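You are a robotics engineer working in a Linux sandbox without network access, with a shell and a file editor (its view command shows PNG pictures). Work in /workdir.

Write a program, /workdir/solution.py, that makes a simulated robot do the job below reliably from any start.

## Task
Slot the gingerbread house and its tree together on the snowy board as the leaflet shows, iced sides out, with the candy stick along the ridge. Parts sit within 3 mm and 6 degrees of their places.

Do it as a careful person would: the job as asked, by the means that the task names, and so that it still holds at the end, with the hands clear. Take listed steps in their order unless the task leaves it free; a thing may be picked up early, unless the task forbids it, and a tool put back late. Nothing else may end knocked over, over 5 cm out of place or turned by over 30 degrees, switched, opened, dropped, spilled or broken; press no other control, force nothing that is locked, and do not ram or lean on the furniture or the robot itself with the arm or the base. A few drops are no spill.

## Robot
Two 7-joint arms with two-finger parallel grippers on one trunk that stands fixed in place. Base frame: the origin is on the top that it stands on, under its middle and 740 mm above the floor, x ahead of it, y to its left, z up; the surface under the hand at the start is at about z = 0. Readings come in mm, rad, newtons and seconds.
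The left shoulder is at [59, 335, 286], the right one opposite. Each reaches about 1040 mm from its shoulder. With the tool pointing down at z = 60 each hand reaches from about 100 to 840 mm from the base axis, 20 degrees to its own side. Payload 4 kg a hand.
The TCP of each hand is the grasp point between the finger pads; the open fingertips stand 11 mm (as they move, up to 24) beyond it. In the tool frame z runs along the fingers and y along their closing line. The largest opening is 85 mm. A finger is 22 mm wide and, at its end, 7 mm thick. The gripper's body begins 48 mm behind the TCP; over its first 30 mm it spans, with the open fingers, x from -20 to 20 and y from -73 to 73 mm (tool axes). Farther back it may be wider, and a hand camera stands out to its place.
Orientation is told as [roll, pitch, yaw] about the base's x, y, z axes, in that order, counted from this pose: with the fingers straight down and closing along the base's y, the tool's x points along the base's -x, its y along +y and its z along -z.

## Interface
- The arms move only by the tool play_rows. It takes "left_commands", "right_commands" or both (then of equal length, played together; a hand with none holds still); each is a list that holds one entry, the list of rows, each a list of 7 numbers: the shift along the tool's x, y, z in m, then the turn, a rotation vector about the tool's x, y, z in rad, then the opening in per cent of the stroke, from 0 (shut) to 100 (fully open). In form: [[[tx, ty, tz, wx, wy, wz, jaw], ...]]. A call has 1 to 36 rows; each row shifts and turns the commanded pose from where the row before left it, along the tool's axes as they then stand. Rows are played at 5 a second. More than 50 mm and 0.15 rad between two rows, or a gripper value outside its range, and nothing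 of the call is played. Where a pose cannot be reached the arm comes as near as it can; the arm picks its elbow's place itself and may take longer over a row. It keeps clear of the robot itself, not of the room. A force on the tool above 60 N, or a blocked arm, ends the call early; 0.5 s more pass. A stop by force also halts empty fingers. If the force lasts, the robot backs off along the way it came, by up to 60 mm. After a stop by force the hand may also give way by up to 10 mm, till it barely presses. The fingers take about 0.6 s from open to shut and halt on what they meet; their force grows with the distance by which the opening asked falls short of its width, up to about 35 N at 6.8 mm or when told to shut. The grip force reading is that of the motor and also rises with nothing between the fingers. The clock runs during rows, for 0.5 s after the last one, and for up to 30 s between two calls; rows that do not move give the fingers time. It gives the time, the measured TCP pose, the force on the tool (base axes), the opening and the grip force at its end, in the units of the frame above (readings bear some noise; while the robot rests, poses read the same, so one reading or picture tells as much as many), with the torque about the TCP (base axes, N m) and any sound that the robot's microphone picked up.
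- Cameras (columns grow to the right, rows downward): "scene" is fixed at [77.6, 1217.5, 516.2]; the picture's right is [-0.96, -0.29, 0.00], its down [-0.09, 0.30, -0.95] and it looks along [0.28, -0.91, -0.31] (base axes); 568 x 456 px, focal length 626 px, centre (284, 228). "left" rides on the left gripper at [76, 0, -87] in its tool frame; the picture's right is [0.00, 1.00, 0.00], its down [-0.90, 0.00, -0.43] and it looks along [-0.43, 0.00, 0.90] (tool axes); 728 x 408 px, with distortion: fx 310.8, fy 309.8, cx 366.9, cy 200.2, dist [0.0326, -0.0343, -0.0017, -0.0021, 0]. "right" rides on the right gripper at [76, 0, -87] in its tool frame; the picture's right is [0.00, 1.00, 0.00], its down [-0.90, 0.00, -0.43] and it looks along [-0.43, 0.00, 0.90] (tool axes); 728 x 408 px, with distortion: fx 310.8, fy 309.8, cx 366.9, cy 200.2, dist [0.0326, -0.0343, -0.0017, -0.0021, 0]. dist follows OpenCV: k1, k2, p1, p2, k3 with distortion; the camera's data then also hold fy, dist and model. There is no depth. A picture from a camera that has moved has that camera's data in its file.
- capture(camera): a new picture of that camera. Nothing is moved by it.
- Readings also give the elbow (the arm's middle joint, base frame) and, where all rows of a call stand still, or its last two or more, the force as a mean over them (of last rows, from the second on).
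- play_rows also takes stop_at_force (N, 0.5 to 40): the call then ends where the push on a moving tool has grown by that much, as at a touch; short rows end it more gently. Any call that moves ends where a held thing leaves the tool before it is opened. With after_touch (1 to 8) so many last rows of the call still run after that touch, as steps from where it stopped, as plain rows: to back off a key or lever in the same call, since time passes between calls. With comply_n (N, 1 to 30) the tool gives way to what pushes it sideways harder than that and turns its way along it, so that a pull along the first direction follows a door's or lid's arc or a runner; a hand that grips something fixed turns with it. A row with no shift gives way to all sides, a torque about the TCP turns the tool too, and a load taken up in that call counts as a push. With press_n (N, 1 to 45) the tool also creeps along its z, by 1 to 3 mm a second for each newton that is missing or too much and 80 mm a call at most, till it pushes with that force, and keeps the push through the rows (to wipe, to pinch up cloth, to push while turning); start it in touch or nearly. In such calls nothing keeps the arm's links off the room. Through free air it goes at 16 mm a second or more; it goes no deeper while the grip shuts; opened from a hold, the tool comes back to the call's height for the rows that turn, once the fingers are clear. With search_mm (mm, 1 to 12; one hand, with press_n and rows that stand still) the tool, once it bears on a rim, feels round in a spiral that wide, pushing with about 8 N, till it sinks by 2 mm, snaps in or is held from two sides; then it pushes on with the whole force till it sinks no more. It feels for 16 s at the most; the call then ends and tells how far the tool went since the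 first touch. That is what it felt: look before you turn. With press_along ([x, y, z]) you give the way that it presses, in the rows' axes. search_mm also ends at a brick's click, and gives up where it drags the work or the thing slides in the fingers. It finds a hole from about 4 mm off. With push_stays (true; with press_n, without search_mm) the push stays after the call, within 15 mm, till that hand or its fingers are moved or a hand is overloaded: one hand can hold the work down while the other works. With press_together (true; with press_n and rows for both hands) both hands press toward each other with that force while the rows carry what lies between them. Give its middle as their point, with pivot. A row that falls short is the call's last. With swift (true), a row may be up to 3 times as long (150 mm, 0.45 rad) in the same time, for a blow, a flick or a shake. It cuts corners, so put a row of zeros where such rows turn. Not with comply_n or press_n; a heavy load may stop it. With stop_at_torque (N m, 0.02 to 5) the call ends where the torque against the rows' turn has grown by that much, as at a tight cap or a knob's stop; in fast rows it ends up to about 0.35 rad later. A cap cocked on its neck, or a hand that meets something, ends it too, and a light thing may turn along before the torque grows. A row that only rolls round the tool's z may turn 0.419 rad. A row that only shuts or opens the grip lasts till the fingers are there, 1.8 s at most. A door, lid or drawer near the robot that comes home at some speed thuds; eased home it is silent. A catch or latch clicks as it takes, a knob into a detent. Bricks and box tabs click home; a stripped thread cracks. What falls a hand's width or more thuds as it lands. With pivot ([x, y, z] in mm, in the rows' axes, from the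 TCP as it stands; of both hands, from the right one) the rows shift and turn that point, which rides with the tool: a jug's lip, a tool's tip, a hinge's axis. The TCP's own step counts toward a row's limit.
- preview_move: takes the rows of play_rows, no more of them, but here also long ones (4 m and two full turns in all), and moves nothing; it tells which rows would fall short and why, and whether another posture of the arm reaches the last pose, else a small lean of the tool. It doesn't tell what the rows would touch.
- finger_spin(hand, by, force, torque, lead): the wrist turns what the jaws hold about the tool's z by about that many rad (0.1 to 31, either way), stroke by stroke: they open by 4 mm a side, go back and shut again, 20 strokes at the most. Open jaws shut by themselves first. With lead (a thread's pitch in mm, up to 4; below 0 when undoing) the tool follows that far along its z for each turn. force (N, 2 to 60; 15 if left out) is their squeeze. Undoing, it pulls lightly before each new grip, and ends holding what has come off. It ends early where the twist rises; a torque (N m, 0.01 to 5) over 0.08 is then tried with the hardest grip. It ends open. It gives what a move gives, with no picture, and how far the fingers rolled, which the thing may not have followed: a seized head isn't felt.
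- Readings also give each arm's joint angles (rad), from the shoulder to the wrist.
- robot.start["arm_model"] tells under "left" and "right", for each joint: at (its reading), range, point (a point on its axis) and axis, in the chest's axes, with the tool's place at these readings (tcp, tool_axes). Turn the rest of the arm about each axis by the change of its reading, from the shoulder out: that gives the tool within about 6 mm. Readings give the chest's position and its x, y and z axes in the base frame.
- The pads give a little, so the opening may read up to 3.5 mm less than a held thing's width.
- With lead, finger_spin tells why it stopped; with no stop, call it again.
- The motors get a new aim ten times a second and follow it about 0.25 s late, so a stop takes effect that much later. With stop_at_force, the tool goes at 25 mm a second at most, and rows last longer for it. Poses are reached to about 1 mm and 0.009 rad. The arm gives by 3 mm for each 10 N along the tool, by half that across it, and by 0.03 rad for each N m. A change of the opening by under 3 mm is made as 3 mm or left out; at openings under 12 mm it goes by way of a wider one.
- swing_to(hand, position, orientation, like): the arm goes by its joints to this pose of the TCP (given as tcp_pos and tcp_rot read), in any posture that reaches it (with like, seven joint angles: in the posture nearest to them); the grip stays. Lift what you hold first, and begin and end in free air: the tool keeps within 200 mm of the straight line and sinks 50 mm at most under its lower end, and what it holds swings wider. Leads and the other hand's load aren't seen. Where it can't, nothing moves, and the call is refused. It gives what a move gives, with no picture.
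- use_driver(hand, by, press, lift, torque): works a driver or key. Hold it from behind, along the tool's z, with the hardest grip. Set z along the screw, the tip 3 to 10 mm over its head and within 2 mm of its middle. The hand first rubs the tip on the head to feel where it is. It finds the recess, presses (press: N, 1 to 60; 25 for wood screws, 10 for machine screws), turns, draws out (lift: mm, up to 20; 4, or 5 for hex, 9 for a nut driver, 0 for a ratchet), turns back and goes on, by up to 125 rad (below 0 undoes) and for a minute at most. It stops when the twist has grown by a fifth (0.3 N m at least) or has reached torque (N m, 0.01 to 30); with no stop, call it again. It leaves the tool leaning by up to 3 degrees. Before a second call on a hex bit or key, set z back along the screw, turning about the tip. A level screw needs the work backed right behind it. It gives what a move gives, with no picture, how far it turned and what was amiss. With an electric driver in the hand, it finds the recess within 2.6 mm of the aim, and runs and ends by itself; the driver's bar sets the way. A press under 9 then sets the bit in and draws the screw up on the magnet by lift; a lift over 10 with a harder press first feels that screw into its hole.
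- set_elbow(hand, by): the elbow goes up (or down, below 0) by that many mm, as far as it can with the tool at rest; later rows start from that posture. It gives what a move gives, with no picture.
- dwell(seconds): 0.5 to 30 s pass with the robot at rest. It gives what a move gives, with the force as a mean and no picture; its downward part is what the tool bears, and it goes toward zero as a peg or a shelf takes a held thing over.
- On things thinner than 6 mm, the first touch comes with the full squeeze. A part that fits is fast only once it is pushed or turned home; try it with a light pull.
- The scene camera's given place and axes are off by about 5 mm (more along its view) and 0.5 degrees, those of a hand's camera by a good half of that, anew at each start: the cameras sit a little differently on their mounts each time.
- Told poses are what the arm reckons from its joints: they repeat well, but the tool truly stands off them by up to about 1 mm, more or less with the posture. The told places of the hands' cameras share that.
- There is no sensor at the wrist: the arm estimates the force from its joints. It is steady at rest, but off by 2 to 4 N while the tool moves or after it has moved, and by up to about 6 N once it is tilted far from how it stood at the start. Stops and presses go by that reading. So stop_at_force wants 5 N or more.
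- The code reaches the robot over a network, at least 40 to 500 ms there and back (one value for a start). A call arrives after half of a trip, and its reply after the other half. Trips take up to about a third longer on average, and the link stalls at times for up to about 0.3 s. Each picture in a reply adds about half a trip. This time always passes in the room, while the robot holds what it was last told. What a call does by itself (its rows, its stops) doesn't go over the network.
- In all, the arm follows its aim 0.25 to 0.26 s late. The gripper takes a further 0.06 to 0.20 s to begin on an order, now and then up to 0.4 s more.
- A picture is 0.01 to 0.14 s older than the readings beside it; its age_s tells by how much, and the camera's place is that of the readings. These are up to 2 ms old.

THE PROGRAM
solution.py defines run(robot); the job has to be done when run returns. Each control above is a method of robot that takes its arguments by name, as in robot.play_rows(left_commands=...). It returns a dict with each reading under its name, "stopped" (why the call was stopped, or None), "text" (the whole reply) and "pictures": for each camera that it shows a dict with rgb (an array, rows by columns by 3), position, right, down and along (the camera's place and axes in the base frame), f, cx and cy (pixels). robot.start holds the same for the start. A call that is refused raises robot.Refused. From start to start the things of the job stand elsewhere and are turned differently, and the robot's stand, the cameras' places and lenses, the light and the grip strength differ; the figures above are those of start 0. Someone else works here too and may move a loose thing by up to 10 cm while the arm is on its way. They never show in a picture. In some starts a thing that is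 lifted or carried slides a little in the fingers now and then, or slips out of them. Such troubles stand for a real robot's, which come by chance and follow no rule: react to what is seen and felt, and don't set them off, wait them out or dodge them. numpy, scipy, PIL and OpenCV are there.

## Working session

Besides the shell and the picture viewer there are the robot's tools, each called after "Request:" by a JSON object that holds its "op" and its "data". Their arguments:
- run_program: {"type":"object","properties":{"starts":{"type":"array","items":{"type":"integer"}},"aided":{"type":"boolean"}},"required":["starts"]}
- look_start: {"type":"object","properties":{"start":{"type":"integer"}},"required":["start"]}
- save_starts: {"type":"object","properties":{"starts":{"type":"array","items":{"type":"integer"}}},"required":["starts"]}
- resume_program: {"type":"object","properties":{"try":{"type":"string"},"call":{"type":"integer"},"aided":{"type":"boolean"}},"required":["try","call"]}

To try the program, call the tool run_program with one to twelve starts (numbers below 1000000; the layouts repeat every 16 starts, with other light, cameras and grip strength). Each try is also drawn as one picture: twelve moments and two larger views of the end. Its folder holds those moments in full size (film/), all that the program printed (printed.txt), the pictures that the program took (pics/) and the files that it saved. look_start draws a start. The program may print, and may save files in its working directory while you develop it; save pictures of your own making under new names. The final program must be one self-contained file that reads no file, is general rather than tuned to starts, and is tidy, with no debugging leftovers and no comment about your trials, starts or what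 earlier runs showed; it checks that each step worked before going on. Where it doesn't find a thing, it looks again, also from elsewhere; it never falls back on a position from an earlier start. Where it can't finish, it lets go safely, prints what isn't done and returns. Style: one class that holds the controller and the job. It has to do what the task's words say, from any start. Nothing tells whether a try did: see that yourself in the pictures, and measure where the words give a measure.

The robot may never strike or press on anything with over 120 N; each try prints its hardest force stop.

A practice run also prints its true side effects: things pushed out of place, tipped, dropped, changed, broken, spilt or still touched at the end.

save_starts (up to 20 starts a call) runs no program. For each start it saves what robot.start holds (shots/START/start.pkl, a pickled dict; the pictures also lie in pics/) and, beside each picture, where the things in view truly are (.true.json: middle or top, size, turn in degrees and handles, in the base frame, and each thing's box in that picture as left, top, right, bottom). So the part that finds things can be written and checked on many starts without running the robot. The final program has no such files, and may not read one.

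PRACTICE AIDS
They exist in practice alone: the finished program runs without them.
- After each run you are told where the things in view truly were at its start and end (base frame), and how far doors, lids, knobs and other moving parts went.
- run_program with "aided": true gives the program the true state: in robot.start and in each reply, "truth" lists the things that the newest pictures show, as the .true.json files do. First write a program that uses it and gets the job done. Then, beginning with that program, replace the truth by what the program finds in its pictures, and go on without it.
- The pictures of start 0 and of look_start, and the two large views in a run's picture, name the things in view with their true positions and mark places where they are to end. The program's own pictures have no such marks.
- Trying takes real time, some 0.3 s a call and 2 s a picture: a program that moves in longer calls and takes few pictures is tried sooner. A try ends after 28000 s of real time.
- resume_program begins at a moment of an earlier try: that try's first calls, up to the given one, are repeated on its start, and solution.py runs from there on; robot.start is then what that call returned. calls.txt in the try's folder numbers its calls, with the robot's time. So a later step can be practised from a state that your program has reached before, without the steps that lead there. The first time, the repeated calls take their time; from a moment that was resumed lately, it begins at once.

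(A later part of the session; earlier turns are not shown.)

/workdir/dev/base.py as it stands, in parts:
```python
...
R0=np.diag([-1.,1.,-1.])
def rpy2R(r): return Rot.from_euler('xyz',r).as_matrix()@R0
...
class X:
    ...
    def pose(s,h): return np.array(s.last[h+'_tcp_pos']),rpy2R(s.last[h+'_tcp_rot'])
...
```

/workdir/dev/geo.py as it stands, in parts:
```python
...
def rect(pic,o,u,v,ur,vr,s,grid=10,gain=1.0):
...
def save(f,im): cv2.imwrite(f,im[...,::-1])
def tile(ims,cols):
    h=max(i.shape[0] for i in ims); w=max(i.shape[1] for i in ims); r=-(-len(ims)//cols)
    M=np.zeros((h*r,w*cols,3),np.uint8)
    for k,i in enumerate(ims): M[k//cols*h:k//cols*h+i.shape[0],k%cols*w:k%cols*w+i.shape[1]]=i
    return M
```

View /tmp/m.png

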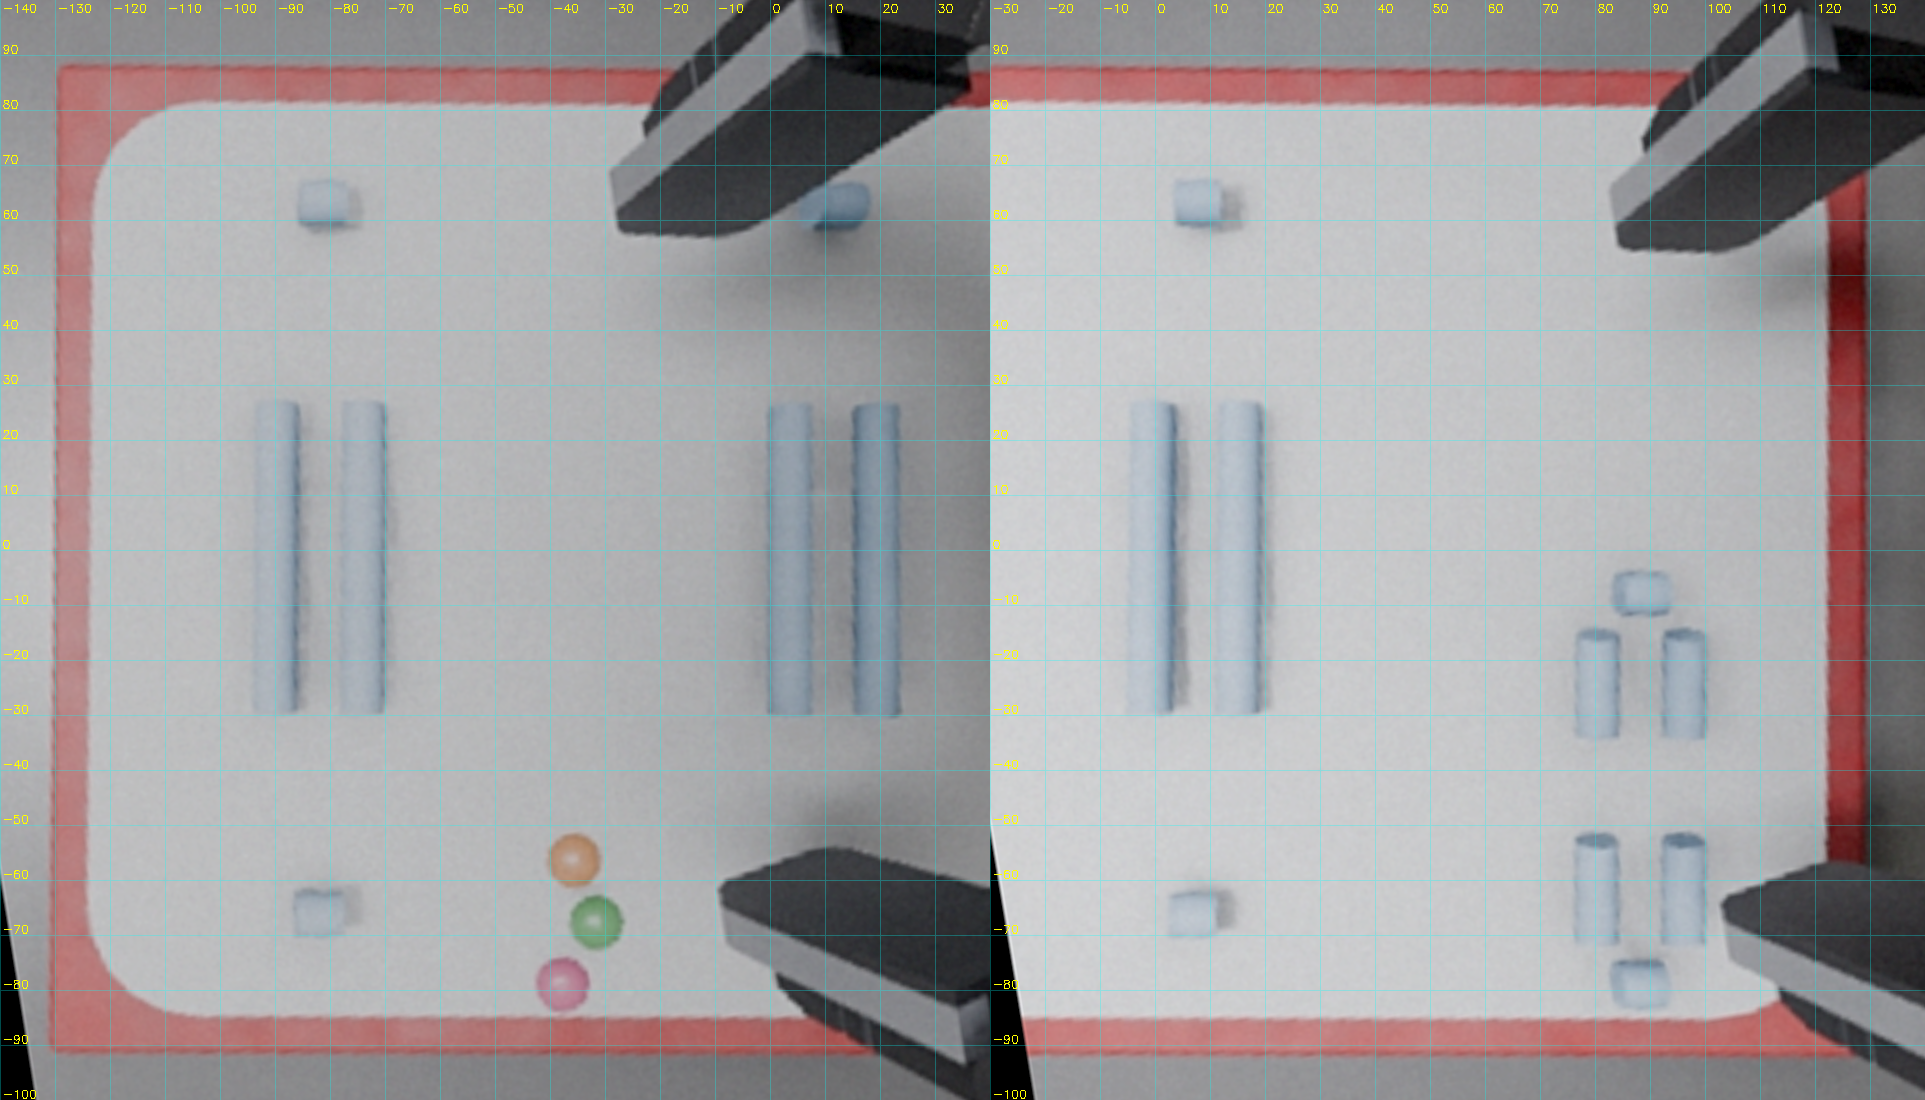

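View /tmp/m2.png

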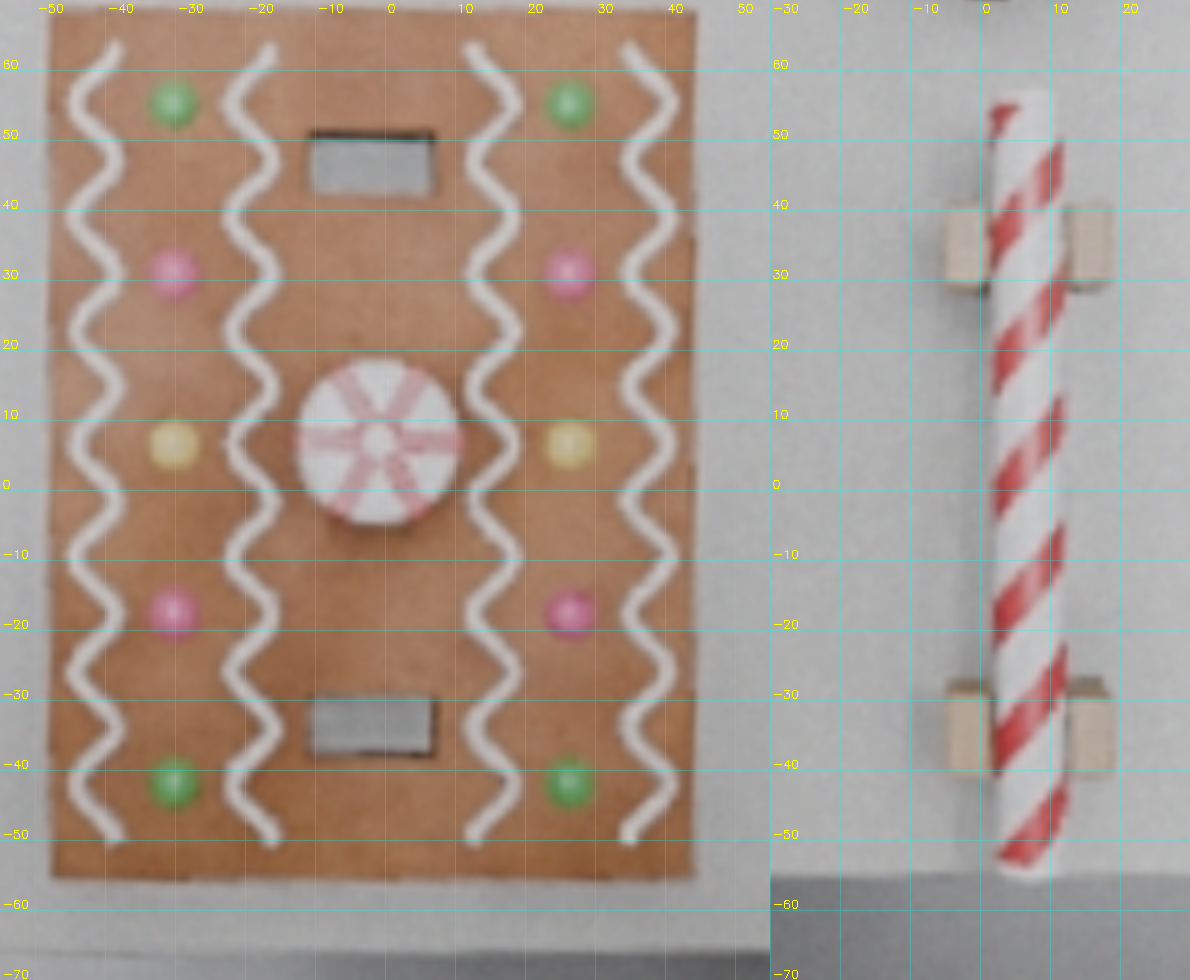

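```bash
cd /workdir; cat > dev/kin.py <<'E'
import numpy as np
from scipy.spatial.transform import Rotation as Rot
def rod(a,t):
    K=np.array([[0,-a[2],a[1]],[a[2],0,-a[0]],[-a[1],a[0],0]])
    return np.eye(3)+np.sin(t)*K+(1-np.cos(t))*K@K
class Arm:
    def __init__(s,st,h):
        m=st['arm_model'][h]; c=np.array(st['chest position']); A=np.array(st['chest axes']).T
        s.at=np.array(m['at']); s.rng=np.array(m['range']); s.pt=np.array(m['point'])@A.T+c; s.ax=np.array(m['axis'])@A.T
        s.ax/=np.linalg.norm(s.ax,axis=1)[:,None]
        s.tcp=A@m['tcp']+c; s.R=A@np.array(m['tool_axes']).T
    def fk(s,q):
        R=np.eye(3);t=np.zeros(3);P=[];W=[]
        for i in range(7):
            P.append(R@s.pt[i]+t);W.append(R@s.ax[i])
            Ri=rod(s.ax[i],q[i]-s.at[i]); t=t+R@(s.pt[i]-Ri@s.pt[i]); R=R@Ri
        return R@s.tcp+t,R@s.R,np.array(P),np.array(W)
    def track(s,q,p,R,it=30):
        q=np.array(q,float)
        for _ in range(it):
            a,B,P,W=s.fk(q)
            e=np.r_[(p-a)/300,Rot.from_matrix(R@B.T).as_rotvec()]
            if np.linalg.norm(e)<1e-4:break
            e*=min(1,0.15/np.linalg.norm(e))
            J=np.vstack([np.cross(W,a-P).T/300,W.T])
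            q=q+J.T@np.linalg.solve(J@J.T+1e-4*np.eye(6),e)
        return q
E
python3 - <<'E'
import sys,re,pickle; sys.path.insert(0,'/workdir/dev')
from kin import *; from base import rpy2R
np.set_printoptions(precision=3,suppress=True)
st=pickle.load(open('/workdir/shots/5/start.pkl','rb'))
A=Arm(st,'left'); qp=None
print(np.linalg.norm(np.diff(A.pt,axis=0),axis=1), np.linalg.norm(A.pt[3]-A.pt[1]),np.linalg.norm(A.pt[5]-A.pt[3]),np.linalg.norm(A.tcp-A.pt[5]))
for l in open('/workdir/runs/004_start5/printed.txt'):
    if l.startswith('swing left'): qp=None
    if l.startswith('move left'):
        g=re.findall(r'\[([^\]]*)\]',l); p,r,q=[np.array(eval(x)) for x in g[1:4]]
        a,B,P,W=A.fk(q)
        print(p,a-p,Rot.from_matrix(B@rpy2R(r).T).as_rotvec(), (A.track(qp,p,rpy2R(r))-q) if qp is not None else '')
        qp=q
E
cat dev/base.py > solution.py; cat >> solution.py <<'E'
import time
def Rz(d): return Rot.from_euler('z',d,degrees=True).as_matrix()
def run(robot):
    x=X(robot); h='left'
    cp,cR=x.pose(h)
    def go(p,R,n,still=0,jaw=100,**kw):
        nonlocal cp,cR
        rv=Rot.from_matrix(cR.T@R).as_rotvec(); rows=[];Rc=cR
        for i in range(n):
            rows.append([float(v) for v in list(Rc.T@(p-cp)/n/1000)+list(rv/n)+[jaw]]); Rc=Rc@Rot.from_rotvec(rv/n).as_matrix()
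        rows+=[[0,0,0,0,0,0,jaw]]*still
        t0=time.time()
        x.last=robot.play_rows(left_commands=[rows],**kw); cp,cR=np.array(p,float),R
        a,B=x.pose(h)
        print(n,still,'cmd',np.round(cp,1),'err',np.round(a-cp,1),np.round(Rot.from_matrix(B@R.T).as_rotvec(),4),x.last['left_ft_force'],x.last['t'],round(time.time()-t0,2),x.last['stopped'])
        return a,B
    A=lambda *a: np.array(a,float)
    for p,R in [(A(450,100,250),R0),(A(450,0,200),Rz(60)@R0),(A(560,100,200),Rz(130)@R0),(A(350,250,220),Rz(60)@R0)]:
        print('--')
        a,B=go(p,R,10)
        x.last=robot.dwell(seconds=0.5); a,B=x.pose(h); print('dwell',np.round(a-cp,1),x.last['left_ft_force'])
        a,B=go(p,R,1)
        for k in range(4):
            a,B=go(cp+p-a,R@B.T@cR,1)
            print('     target err',np.round(a-p,1),np.round(Rot.from_matrix(B@R.T).as_rotvec(),4))
        for k in range(4): go(cp+A(0,0,-5),cR,1)
        go(cp+A(0,0,-30),cR,6,stop_at_force=6)
        go(cp+A(0,0,30),cR,2,2)
    print(robot.preview_move(left_commands=[[[0,0,0,0,0,2.0,100],[0.5,0,0,0,0,0,100],[0,0,0,0,0,-6,100]]]))
    print(robot.set_elbow(hand='left',by=100)['text'])
    t0=time.time(); robot.capture(camera='left'); print(time.time()-t0)
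    t0=time.time(); robot.capture(camera='scene'); print(time.time()-t0)
E
```

```text
[128.411 210.549 210.455 208.578 105.836 167.5  ] 420.8231726569533 314.3839622013438 309.5000807754467
[485.7 209.5 101.3] [0.476 0.661 0.099] [0.    0.    0.002] 
[485.1 210.2  61.8] [ 0.039  0.99  -0.11 ] [-0.     0.001  0.002] [-0.01   0.    -0.018 -0.     0.018 -0.001 -0.017]
[484.2 211.1 270.5] [-0.732  0.121 -0.128] [ 0.001  0.002 -0.001] [ 0.017 -0.001  0.024 -0.    -0.01  -0.002  0.008]
[450.5  59.5 269.8] [ 0.013  0.442 -0.592] [ 0.001  0.001 -0.001] [-0.009  0.001 -0.016 -0.001  0.007  0.001 -0.007]
[450.3  60.1 269.5] [ 0.454  1.13  -0.014] [0.001 0.    0.   ] [-0.008  0.001 -0.015 -0.     0.006 -0.001 -0.008]
[450.5  60.  270. ] [-0.213  0.874  0.217] [ 0.001 -0.     0.002] [ 0.016  0.002  0.024 -0.001 -0.012  0.001  0.011]
[485.1 210.7 269.4] [ 0.274 -0.072  0.27 ] [-0.001 -0.001 -0.   ] [-0.007  0.    -0.011  0.001  0.004 -0.    -0.005]
[485.1 210.3  86.9] [-0.014  0.212  0.097] [ 0.    -0.     0.002] [-0.006  0.001 -0.009 -0.     0.008 -0.    -0.006]
[485.1 210.4  72.1] [-0.018  0.464  0.335] [-0.     0.001  0.001] [ 0.003  0.001  0.003  0.    -0.003 -0.001  0.002]
[485.5 210.9 261.1] [ 0.116 -0.459  0.55 ] [-0.001 -0.002 -0.002] [ 0.019  0.     0.027  0.001 -0.01   0.001  0.008]
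[409.8 211.3 123.7] [ 0.455 -0.437  0.582] [-0.001 -0.001 -0.002] 
[410.  210.2  85.6] [-0.07   1.017  0.24 ] [0.    0.001 0.001] [ 0.004  0.001  0.002  0.    -0.001 -0.002 -0.   ]
[409.4 210.1 270.4] [-0.479  0.386 -0.166] [-0.    -0.     0.001] [ 0.016  0.001  0.018 -0.002 -0.004  0.001  0.005]
[449.6  58.7 269.8] [0.41  0.143 0.714] [-0.001 -0.001  0.001] [ 0.014 -0.002  0.022  0.001 -0.011 -0.002  0.01 ]
[449.9  59.6 269.9] [0.12  0.392 0.319] [-0.001 -0.001  0.   ] [-0.01   0.002 -0.017 -0.001  0.007  0.001 -0.007]
[449.9  59.7 269.5] [-0.432  0.219  0.428] [-0.001  0.001  0.   ] [ 0.017  0.002  0.025  0.    -0.01  -0.     0.009]
[408.8 210.  271.2] [-0.391  0.547 -0.288] [0.    0.001 0.001] [ 0.02  -0.     0.022 -0.001 -0.004 -0.     0.004]
[409.4 209.9 109.4] [0.59  0.436 0.125] [-0.    -0.001  0.004] [-0.025  0.001 -0.035 -0.001  0.024  0.001 -0.022]
[410.1 209.6  96.3] [-0.17  -0.236  0.237] [-0.001 -0.    -0.   ] [ 0.003  0.001  0.004 -0.    -0.002 -0.     0.002]
[409.  210.9 260.7] [-0.078  0.532  0.103] [0.001 0.    0.001] [ 0.02  -0.     0.023  0.001 -0.006 -0.001  0.006]
[329.4 210.5 148.1] [-0.024 -0.081  0.651] [-0.002 -0.001  0.001] 
[330.4 210.2 107.5] [-0.061  0.177  0.474] [-0.001  0.001  0.   ] [ 0.007  0.001  0.007  0.001 -0.002 -0.003  0.002]
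[329.7 208.8 270.4] [0.418 0.644 0.592] [-0.001 -0.    -0.001] [ 0.016  0.001  0.012  0.001  0.001 -0.001 -0.005]
[450.2  59.5 269.6] [0.272 0.358 0.293] [-0. -0.  0.] [ 0.018 -0.003  0.028  0.001 -0.013 -0.002  0.01 ]
[449.4  60.2 269.4] [-0.331  0.092  0.203] [-0.001 -0.001 -0.001] [ 0.019  0.001  0.029 -0.001 -0.012  0.001  0.01 ]
[449.9  59.7 270.5] [-0.41  -0.28   0.294] [ 0.001  0.001 -0.   ] [-0.009 -0.001 -0.012  0.001  0.005 -0.003 -0.004]
[329.5 209.9 270.4] [-0.213  0.571  0.004] [ 0.002 -0.    -0.001] [ 0.023  0.     0.024 -0.    -0.003 -0.     0.001]
[330.7 209.8 133.1] [-0.33  -0.003  0.331] [-0.    -0.001  0.   ] [-0.039  0.002 -0.046 -0.003  0.018  0.    -0.02 ]
[330.6 210.3 118.4] [ 0.618 -0.303  0.012] [-0.    -0.     0.001] [ 0.004 -0.001  0.005  0.002 -0.002 -0.     0.003]
[329.9 209.6 260.3] [0.332 0.873 0.051] [ 0.001 -0.     0.   ] [ 0.03  -0.001  0.029  0.001 -0.002 -0.     0.   ]
```

Request:
{"op": "run_program", "data": {"starts": [5]}}

```text
start 5: the program ran to its end; ended at 61 s after 56 calls; force stops 0; side effects: none; picture: runs/005_start5/film.png
truly, at the start (base frame, mm): snowy cake board middle [464.0, -13.0, 11.0], turned -9.0 degrees; gingerbread side wall middle [485.0, -260.0, 38.0], turned 90.0 degrees; gingerbread gable middle [330.0, -260.0, 62.0], turned 90.0 degrees; gingerbread roof middle [495.0, -404.0, 18.0], turned 164.0 degrees; short biscuit tree middle [410.0, -260.0, 40.0], turned 90.0 degrees; gingerbread side wall middle [485.0, 210.0, 38.0], turned 90.0 degrees; gingerbread gable middle [330.0, 210.0, 62.0], turned 90.0 degrees; gingerbread roof middle [445.0, 342.0, 18.0], turned 90.0 degrees; tall biscuit tree middle [410.0, 210.0, 51.0], turned 90.0 degrees; candy stick middle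 [325.0, 345.0, 25.0], turned 179.0 degrees; first gingerbread board middle [405.0, -320.0, 10.0], turned 90.0 degrees; second gingerbread board middle [405.0, 270.0, 12.0], turned 90.0 degrees; gingerbread leaflet middle [170.0, -9.0, 133.0], turned 90.0 degrees
truly, at the end (base frame, mm): snowy cake board middle [464.0, -13.0, 11.0], turned -9.0 degrees; gingerbread side wall middle [485.0, -260.0, 38.0], turned 90.0 degrees; gingerbread gable middle [330.0, -260.0, 62.0], turned 90.0 degrees; gingerbread roof middle [495.0, -404.0, 18.0], turned 164.0 degrees; short biscuit tree middle [410.0, -260.0, 40.0], turned 90.0 degrees; gingerbread side wall middle [485.0, 210.0, 38.0], turned 90.0 degrees; gingerbread gable middle [330.0, 210.0, 62.0], turned 90.0 degrees; gingerbread roof middle [445.0, 342.0, 18.0], turned 90.0 degrees; tall biscuit tree middle [410.0, 210.0, 51.0], turned 90.0 degrees; candy stick middle [325.0, 345.0, 25.0], turned 179.0 degrees; second gingerbread board middle [405.0, 270.0, 12.0], turned 90.0 degrees; first gingerbread board middle [405.0, -320.0, 10.0], turned 90.0 degrees; gingerbread leaflet middle [170.0, -9.0, 133.0], turned 90.0 degrees
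 1.2] 49.5 2.79 None
1 0 cmd [349.  249.6 220.3] err [ 0.3  0.8 -0.7] [ 0.0055  0.0015 -0.0004] [1.9, -0.2, -0.2] 50.3 3.12 None
     target err [-0.7  0.4 -0.4] [ 0.0027  0.0007 -0.0002]
1 0 cmd [349.7 249.2 220.7] err [ 0.7  0.5 -1. ] [ 0.002  -0.0046 -0.0006] [1.2, -1.1, 0.1] 51.2 3.6 None
     target err [ 0.4 -0.3 -0.3] [-0.0035 -0.0061 -0.0002]
1 0 cmd [349.3 249.5 221. ] err [ 1.  -0.  -0.1] [-0.0031  0.0006 -0.0008] [0.7, 0.4, 0.4] 52.0 3.15 None
     target err [ 0.3 -0.5  0.9] [-0.0051  0.0052 -0.0002]
1 0 cmd [349.  250.  220.1] err [ 0.2  0.3 -0.6] [-0.0004  0.0014 -0.001 ] [1.5, -0.5, 0.4] 52.9 3.09 None
     target err [-0.8  0.3 -0.5] [ 0.0027  0.0007 -0.0002]
1 0 cmd [349.  250.  215.1] err [ 0.7  0.8 -0.7] [-0.0004  0.0014 -0.001 ] [0.4, 0.2, 2.4] 53.7 3.09 None
1 0 cmd [349.  250.  210.1] err [ 1.1  0.5 -0.5] [-0.0004  0.0014 -0.001 ] [0.6, 0.7, 2.2] 54.6 3.19 None
1 0 cmd [349.  250.  205.1] err [ 0.3  1.3 -0.8] [ 0.0006  0.0031 -0.001 ] [1.3, 1.2, 2.0] 55.5 3.04 None
1 0 cmd [349.  250.  200.1] err [1.3 0.5 0.1] [-0.0014 -0.0004 -0.001 ] [0.6, -1.0, 0.6] 56.4 3.78 None
6 0 cmd [349.  250.  170.1] err [ 0.6  1.1 -0.6] [ 0.0006  0.0031 -0.001 ] [0.6, -0.5, 0.7] 58.2 6.79 None
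2 2 cmd [349.  250.  200.1] err [ 0.6  0.4 -0.5] [-0.0014 -0.0004 -0.001 ] [-0.9, 1.8, -0.8] 59.7 5.39 None
{'stopped': None, 'text': 'left hand would fall short: row 2, 3 (row 2: joint 6, 7 at its end (1 is at the shoulder); short by 190.0 mm and 0.0 rad; another posture of the arm reaches the last pose)', 'left hand would fall short': 'row 2, 3 (row 2: joint 6, 7 at its end (1 is at the shoulder); short by 190.0 mm and 0.0 rad; another posture of the arm reaches the last pose)', 'pictures': {}}
t: 60.8
left_tcp_pos: [349.5, 250.4, 199.5]
left_tcp_rot: [0.002, -0.002, 1.047]
left_ft_force: [-0.9, 1.9, -0.6]
left_ft_torque: [-0.11, -0.18, -0.14]
left_opening: 85.2
left_grip_force: 0.0
left_joint angles: [0.103, 0.134, -0.182, 2.103, 0.033, 0.908, 1.791]
left_elbow: [115.0, 329.9, 702.8]
left hand out of reach, approached as far as the arm can: row 1
right_tcp_pos: [467.4, -277.5, 275.0]
right_tcp_rot: [0.0, 0.0, 0.0]
right_ft_force: [0.0, 0.1, -0.2]
right_ft_torque: [-0.03, 0.04, -0.08]
right_opening: 85.2
right_grip_force: 0.0
right_joint angles: [-0.698, 0.693, -1.454, 1.611, 0.691, 1.464, 2.332]
right_elbow: [254.9, -508.0, 614.2]
chest position: [0.1, 0.2, 285.9]
chest axes: [[1.0, 0.0, 0.0], [0.0, 1.0, 0.0], [0.0, 0.0, 1.0]]
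2.652658462524414
1.9081966876983643
```

```bash
cd /workdir; cat runs/005*/printed.txt | cut -c1-900
```

```text
--
10 0 cmd [450. 100. 250.] err [-0.4 -0.5  0. ] [0.    0.    0.002] [-0.1, -1.2, 0.6] 2.6 9.24 None
dwell [-0.2 -0.3  0.5] [-0.2, -1.3, 0.4]
1 0 cmd [450. 100. 250.] err [-0.2 -0.3  0.4] [0.    0.    0.002] [-0.2, -1.1, 1.0] 4.9 3.28 None
1 0 cmd [450.2 100.3 249.6] err [ 0.2  0.3 -0.3] [0.    0.    0.004] [-0.3, -1.5, 1.5] 5.7 3.22 None
     target err [ 0.4  0.6 -0.7] [0.    0.    0.002]
1 0 cmd [449.8  99.7 250.3] err [-0.1  0.3 -0.1] [ 0.     0.    -0.003] [0.3, 1.1, 0.4] 6.6 4.47 None
     target err [-0.3  0.   0.2] [ 0.     0.    -0.007]
1 0 cmd [450.1  99.7 250.1] err [-0.4  0.3  0.1] [ 0.     0.    -0.001] [1.0, 2.3, 0.1] 7.5 2.69 None
     target err [-0.3  0.   0.2] [0.    0.    0.002]
1 0 cmd [450.4  99.7 249.9] err [-0.7  0.3  0.3] [0.    0.    0.001] [1.1, 2.4, 0.0] 8.3 2.65 None
     target err [-0.3  0.   0.2] [0.    0.    0.002]
1 0 cmd [450.4  99.7 244.9] err [-0.5  0.2  0.2] [0.    0.    0.001] [0.5, 0.9, 2.1] 9.2 2.84 None
1 0 cmd [450.4  99.7 239.9] err [-0.5 -0.2 -0.3] [0.    0.    0.001] [1.7, 1.0, -0.1] 10.0 3.22 None
1 0 cmd [450.4  99.7 234.9] err [-0.4 -0.   0.2] [0.    0.    0.001] [0.0, 0.9, 1.6] 10.9 3.18 None
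1 0 cmd [450.4  99.7 229.9] err [-0.1 -0.2  0.3] [0.    0.    0.001] [0.4, 1.2, 2.8] 11.7 4.08 None
6 0 cmd [450.4  99.7 199.9] err [-0.2 -0.3 -0.4] [0.    0.    0.001] [0.9, 0.7, 1.6] 13.6 6.89 None
2 2 cmd [450.4  99.7 229.9] err [-0.   0.1  0.1] [ 0.    -0.002  0.001] [1.5, -0.3, -0.5] 15.1 5.7 None
--
10 0 cmd [450.   0. 200.] err [ 0.2 -0.1  0.4] [-0.0007  0.0027  0.0018] [1.8, 0.4, 0.8] 17.7 10.72 None
dwell [0.  0.3 0.4] [1.7, 0.5, 0.3]
1 0 cmd [450.   0. 200.] err [0.  0.3 0.3] [-0.0025  0.0037 -0.0012] [1.3, 0.4, 0.4] 19.7 2.97 None
1 0 cmd [ 4.500e+02 -3.000e-01  1.997e+02] err [ 0.   0.4 -0.4] [ 0.0019  0.0012 -0.0024] [0.9, 0.8, 0.6] 20.6 3.2 None
     target err [ 0.   0.1 -0.7] [ 0.0043 -0.0025 -0.0012]
1 0 cmd [ 4.500e+02 -4.000e-01  2.004e+02] err [ 0.1  0.7 -0.1] [-0.0042 -0.0033 -0.0046] [-1.3, 0.2, 0.7] 21.4 3.41 None
     target err [0.1 0.3 0.3] [-0.0061 -0.0046 -0.0022]
1 0 cmd [449.9  -0.7 200.1] err [ 0.2 -0.2 -0.4] [-0.0045  0.0003 -0.0068] [1.0, 0.4, 0.8] 22.3 3.03 None
     target err [ 0.1 -0.9 -0.3] [-0.0002  0.0036 -0.0022]
1 0 cmd [4.498e+02 2.000e-01 2.004e+02] err [0.1 0.3 0.6] [ 0.0016 -0.0032 -0.    ] [-0.6, 1.5, -0.8] 23.2 3.38 None
     target err [-0.1  0.5  1. ] [ 0.0061 -0.0035  0.0068]
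1 0 cmd [4.498e+02 2.000e-01 1.954e+02] err [ 0.   0.4 -0.3] [ 0.0026 -0.0015  0.    ] [1.1, -0.8, 1.6] 24.0 4.01 None
1 0 cmd [4.498e+02 2.000e-01 1.904e+02] err [ 0.1  0.2 -0.4] [ 0.0026 -0.0015  0.    ] [0.1, 0.2, 1.7] 24.9 2.88 None
1 0 cmd [4.498e+02 2.000e-01 1.854e+02] err [ 0.3 -0.  -0.1] [ 0.0026 -0.0015  0.    ] [0.0, 0.1, 1.7] 25.8 3.1 None
1 0 cmd [4.498e+02 2.000e-01 1.804e+02] err [-0.5  0.7 -0.2] [ 0.0026 -0.0015  0.    ] [0.9, 1.3, 1.7] 26.6 3.23 None
6 0 cmd [4.498e+02 2.000e-01 1.504e+02] err [-0.3 -0.   0.2] [ 0.0026 -0.0015  0.    ] [0.0, -0.3, 0.9] 28.5 6.95 None
2 2 cmd [4.498e+02 2.000e-01 1.804e+02] err [0.4 0.4 0.7] [ 0.0016 -0.0032 -0.    ] [1.0, 0.0, -0.2] 29.9 5.81 None
--
10 0 cmd [560. 100. 200.] err [0.6 0.5 0.2] [-0.0026  0.0031 -0.0019] [-0.1, -1.4, 2.9] 32.6 9.6 None
dwell [0.3 0.2 0.4] [-0.1, -1.4, 2.8]
1 0 cmd [560. 100. 200.] err [0.3 0.2 0.3] [-0.0028  0.0003 -0.0049] [-0.2, -1.4, 2.8] 34.6 3.2 None
1 0 cmd [559.7  99.8 199.7] err [ 0.6  0.3 -0.7] [-0.0041  0.0018 -0.0019] [0.9, -0.8, 1.8] 35.5 2.92 None
     target err [ 0.3  0.1 -1. ] [-0.0013  0.0015  0.0031]
1 0 cmd [559.4  99.7 200.7] err [ 0.6  0.4 -0.3] [ 0.0019 -0.0023  0.0022] [-0.3, -0.3, 1.4] 36.4 3.33 None
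     target err [0.  0.1 0.4] [ 0.006  -0.0041  0.0041]
1 0 cmd [559.4  99.6 200.3] err [0.6 0.3 0.3] [-0.0009 -0.002  -0.0027] [-0.3, 0.2, 0.7] 37.2 2.81 None
     target err [ 0.  -0.1  0.6] [-0.0028  0.0003 -0.0049]
1 0 cmd [559.4  99.7 199.7] err [ 0.3 -0.  -0.5] [-0.0022 -0.0005  0.0003] [-0.8, 1.2, 0.7] 38.1 3.14 None
     target err [-0.3 -0.3 -0.8] [-0.0013  0.0015  0.0031]
1 0 cmd [559.4  99.7 194.7] err [ 0.6 -0.3 -0.5] [-0.0022 -0.0005  0.0003] [0.9, -0.1, 1.2] 39.0 3.45 None
1 0 cmd [559.4  99.7 189.7] err [0.2 0.4 0.3] [-0.0029 -0.0011  0.0003] [0.9, -0.3, 0.3] 39.8 4.25 None
1 0 cmd [559.4  99.7 184.7] err [ 0.3  0.2 -0.2] [-0.0022 -0.0005  0.0003] [0.7, 0.5, 1.2] 40.7 2.8 None
1 0 cmd [559.4  99.7 179.7] err [ 0.4 -0.  -0.1] [-0.0022 -0.0005  0.0003] [0.4, 0.7, 1.2] 41.5 2.84 None
6 0 cmd [559.4  99.7 149.7] err [ 0.5  0.3 -0.2] [-0.0022 -0.0005  0.0003] [0.3, 1.7, 1.6] 43.4 5.84 None
2 2 cmd [559.4  99.7 179.7] err [-0.   0.4 -0.6] [-0.0029 -0.0011  0.0003] [1.8, 0.9, 1.0] 44.8 5.03 None
--
10 0 cmd [350. 250. 220.] err [ 0.3  0.8 -0.1] [-0.0001 -0.0022 -0.0032] [1.7, 0.6, 0.9] 47.5 9.81 None
dwell [ 1.   0.4 -0.3] [1.1, 0.4, 1.1]
1 0 cmd [350. 250. 220.] err [ 1.   0.4 -0.3] [ 0.0027  0.0007 -0.0002] [1.1, 0.5, 1.2] 49.5 2.79 None
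1 0 cmd [349.  249.6 220.3] err [ 0.3  0.8 -0.7] [ 0.0055  0.0015 -0.0004] [1.9, -0.2, -0.2] 50.3 3.12 None
     target err [-0.7  0.4 -0.4] [ 0.0027  0.0007 -0.0002]
1 0 cmd [349.7 249.2 220.7] err [ 0.7  0.5 -1. ] [ 0.002  -0.0046 -0.0006] [1.2, -1.1, 0.1] 51.2 3.6 None
     target err [ 0.4 -0.3 -0.3] [-0.0035 -0.0061 -0.0002]
1 0 cmd [349.3 249.5 221. ] err [ 1.  -0.  -0.1] [-0.0031  0.0006 -0.0008] [0.7, 0.4, 0.4] 52.0 3.15 None
     target err [ 0.3 -0.5  0.9] [-0.0051  0.0052 -0.0002]
1 0 cmd [349.  250.  220.1] err [ 0.2  0.3 -0.6] [-0.0004  0.0014 -0.001 ] [1.5, -0.5, 0.4] 52.9 3.09 None
     target err [-0.8  0.3 -0.5] [ 0.0027  0.0007 -0.0002]
1 0 cmd [349.  250.  215.1] err [ 0.7  0.8 -0.7] [-0.0004  0.0014 -0.001 ] [0.4, 0.2, 2.4] 53.7 3.09 None
1 0 cmd [349.  250.  210.1] err [ 1.1  0.5 -0.5] [-0.0004  0.0014 -0.001 ] [0.6, 0.7, 2.2] 54.6 3.19 None
1 0 cmd [349.  250.  205.1] err [ 0.3  1.3 -0.8] [ 0.0006  0.0031 -0.001 ] [1.3, 1.2, 2.0] 55.5 3.04 None
1 0 cmd [349.  250.  200.1] err [1.3 0.5 0.1] [-0.0014 -0.0004 -0.001 ] [0.6, -1.0, 0.6] 56.4 3.78 None
6 0 cmd [349.  250.  170.1] err [ 0.6  1.1 -0.6] [ 0.0006  0.0031 -0.001 ] [0.6, -0.5, 0.7] 58.2 6.79 None
2 2 cmd [349.  250.  200.1] err [ 0.6  0.4 -0.5] [-0.0014 -0.0004 -0.001 ] [-0.9, 1.8, -0.8] 59.7 5.39 None
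{'stopped': None, 'text': 'left hand would fall short: row 2, 3 (row 2: joint 6, 7 at its end (1 is at the shoulder); short by 190.0 mm and 0.0 rad; another posture of the arm reaches the last pose)', 'left hand would fall short': 'row 2, 3 (row 2: joint 6, 7 at its end (1 is at the shoulder); short by 190.0 mm and 0.0 rad; another posture of the arm reaches the last pose)', 'pictures': {}}
t: 60.8
left_tcp_pos: [349.5, 250.4, 199.5]
left_tcp_rot: [0.002, -0.002, 1.047]
left_ft_force: [-0.9, 1.9, -0.6]
left_ft_torque: [-0.11, -0.18, -0.14]
left_opening: 85.2
left_grip_force: 0.0
left_joint angles: [0.103, 0.134, -0.182, 2.103, 0.033, 0.908, 1.791]
left_elbow: [115.0, 329.9, 702.8]
left hand out of reach, approached as far as the arm can: row 1
right_tcp_pos: [467.4, -277.5, 275.0]
right_tcp_rot: [0.0, 0.0, 0.0]
right_ft_force: [0.0, 0.1, -0.2]
right_ft_torque: [-0.03, 0.04, -0.08]
right_opening: 85.2
right_grip_force: 0.0
right_joint angles: [-0.698, 0.693, -1.454, 1.611, 0.691, 1.464, 2.332]
right_elbow: [254.9, -508.0, 614.2]
chest position: [0.1, 0.2, 285.9]
chest axes: [[1.0, 0.0, 0.0], [0.0, 1.0, 0.0], [0.0, 0.0, 1.0]]
2.652658462524414
1.9081966876983643
```

```bash
cd /workdir; python3 - <<'E'
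import sys,json; sys.path.insert(0,'dev')
from geo import *
sizes=set()
for s in range(16):
    for c in ['scene','left','right']:
        for t in json.load(open(f'shots/{s}/pics/000_{c}.true.json'))['things']: sizes.add((t['name'],tuple(t['size']),tuple(t['foot_top_z'])))
for x in sorted(sizes): print(x)
ims=[]
for s in (8,11,13):
    st=pickle.load(open(f'shots/{s}/start.pkl','rb')); p=st['pictures']['scene']
    ims.append(rect(p,[0,0,0],[0,1,0],[0,0,1],(-450,450),(-50,650),0.7,grid=100,gain=1.3))
st=pickle.load(open(f'shots/0/start.pkl','rb')); p=st['pictures']['scene']
ims.append(rect(p,[0,0,0],[1,0,0],[0,0,1],(-300,600),(-50,650),0.7,grid=100,gain=1.3))
st=pickle.load(open(f'shots/15/start.pkl','rb')); p=st['pictures']['scene']
ims.append(rect(p,st['left_tcp_pos'],[-1,0,0],[0,0,1],(-80,140),(-30,200),2.1,grid=20,gain=1.6))
st=pickle.load(open(f'shots/9/start.pkl','rb')); p=st['pictures']['scene']
ims.append(rect(p,st['left_tcp_pos'],[0,1,0],[0,0,1],(-110,110),(-30,200),2.1,grid=20,gain=1.6))
save('/tmp/m.png',tile(ims,3))
for s in range(16):
    st=pickle.load(open(f'shots/{s}/start.pkl','rb')); print(s,st['left_joint angles'],st['left_elbow'],st['right_joint angles'],st['right_elbow'])
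E
```

```text
('candy stick', (10.0, 10.0, 110.0), (20.0, 30.0))
('first gingerbread board', (270.0, 230.0, 19.0), (0.0, 19.0))
('gingerbread gable', (126.0, 7.0, 109.0), (8.0, 117.0))
('gingerbread leaflet', (420.0, 193.0, 265.0), (0.0, 265.0))
('gingerbread roof', (92.0, 124.0, 20.0), (8.0, 28.0))
('gingerbread side wall', (116.0, 7.0, 60.0), (8.0, 68.0))
('second gingerbread board', (270.0, 230.0, 24.0), (0.0, 24.0))
('short biscuit tree', (60.0, 7.0, 64.0), (8.0, 72.0))
('snowy cake board', (260.0, 180.0, 22.0), (0.0, 22.0))
('tall biscuit tree', (60.0, 7.0, 86.0), (8.0, 94.0))
0 [-0.113, 0.33, -0.733, 1.578, 0.225, 1.321, 2.496] [191.0, 351.9, 685.0] [-1.161, 0.476, -0.56, 1.407, 0.253, 1.328, -2.55] [130.0, -506.8, 660.8]
1 [0.442, 0.194, -0.271, 1.525, 0.049, 1.431, 2.428] [133.9, 300.8, 699.1] [-0.267, 0.328, -0.834, 1.724, 0.26, 1.203, 2.506] [185.0, -372.2, 686.0]
2 [0.227, 0.457, -0.476, 1.55, 0.22, 1.189, 2.398] [240.0, 295.0, 664.9] [-0.239, 0.25, -0.75, 1.634, 0.176, 1.326, 2.604] [155.0, -361.0, 695.0]
3 [-1.208, 0.126, -0.361, 1.721, 0.045, 1.304, -2.304] [72.9, 379.0, 704.1] [0.119, 0.36, -0.562, 1.393, 0.19, 1.443, 2.466] [204.8, -318.9, 680.9]
4 [-0.197, 0.37, -0.873, 1.58, 0.288, 1.326, 2.428] [202.9, 366.0, 680.1] [-0.269, 0.199, -0.714, 1.634, 0.134, 1.36, 2.677] [135.2, -358.0, 699.2]
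5 [0.117, 0.318, -0.51, 1.384, 0.154, 1.478, 2.522] [188.0, 321.0, 686.0] [-0.698, 0.693, -1.454, 1.613, 0.691, 1.464, 2.332] [254.9, -508.0, 614.2]
6 [-0.077, 0.339, -0.679, 1.632, 0.222, 1.25, 2.498] [195.1, 347.1, 683.9] [2.335, -0.675, 1.639, 1.689, 0.677, 1.436, 2.354] [247.0, -508.0, 618.1]
7 [0.005, 0.375, -0.642, 1.59, 0.232, 1.255, 2.454] [209.9, 335.9, 679.0] [-0.3, 0.206, -0.723, 1.726, 0.143, 1.262, 2.684] [136.1, -360.8, 699.2]
8 [-0.243, 0.302, -0.796, 1.684, 0.227, 1.25, 2.539] [176.0, 366.1, 689.0] [2.285, -0.663, 1.309, 1.752, 0.635, 1.583, 2.108] [234.1, -515.0, 621.3]
9 [0.141, 0.417, -0.55, 1.532, 0.225, 1.255, 2.419] [227.2, 313.1, 671.9] [2.384, -0.668, 1.66, 1.644, 0.67, 1.457, 2.353] [254.1, -496.9, 619.9]
10 [0.094, 0.412, -0.602, 1.536, 0.241, 1.269, 2.412] [224.9, 321.0, 673.0] [-0.176, 0.234, -0.681, 1.559, 0.148, 1.403, 2.625] [151.0, -353.0, 696.0]
11 [-0.169, 0.262, -0.705, 1.585, 0.173, 1.36, 2.588] [161.9, 354.1, 692.9] [2.337, -0.696, 1.363, 1.812, 0.681, 1.517, 2.063] [251.1, -514.1, 613.0]
12 [-0.07, 0.311, -0.688, 1.491, 0.199, 1.41, 2.515] [184.0, 345.0, 687.9] [-0.264, 0.326, -0.836, 1.709, 0.257, 1.222, 2.508] [184.0, -371.0, 685.9]
13 [-0.157, 0.255, -0.693, 1.552, 0.164, 1.395, 2.594] [160.1, 352.8, 693.9] [-0.201, 0.389, -0.848, 1.681, 0.307, 1.215, 2.419] [210.1, -368.0, 677.0]
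14 [0.14, 0.428, -0.553, 1.555, 0.234, 1.225, 2.409] [230.2, 311.8, 670.1] [-0.276, 0.379, -0.604, 1.635, 0.229, 1.197, 2.763] [205.1, -377.9, 678.1]
15 [0.096, 0.407, -0.599, 1.525, 0.234, 1.283, 2.419] [223.0, 320.9, 673.9] [-0.211, 0.283, -0.77, 1.609, 0.201, 1.33, 2.559] [169.1, -361.0, 691.1]
```

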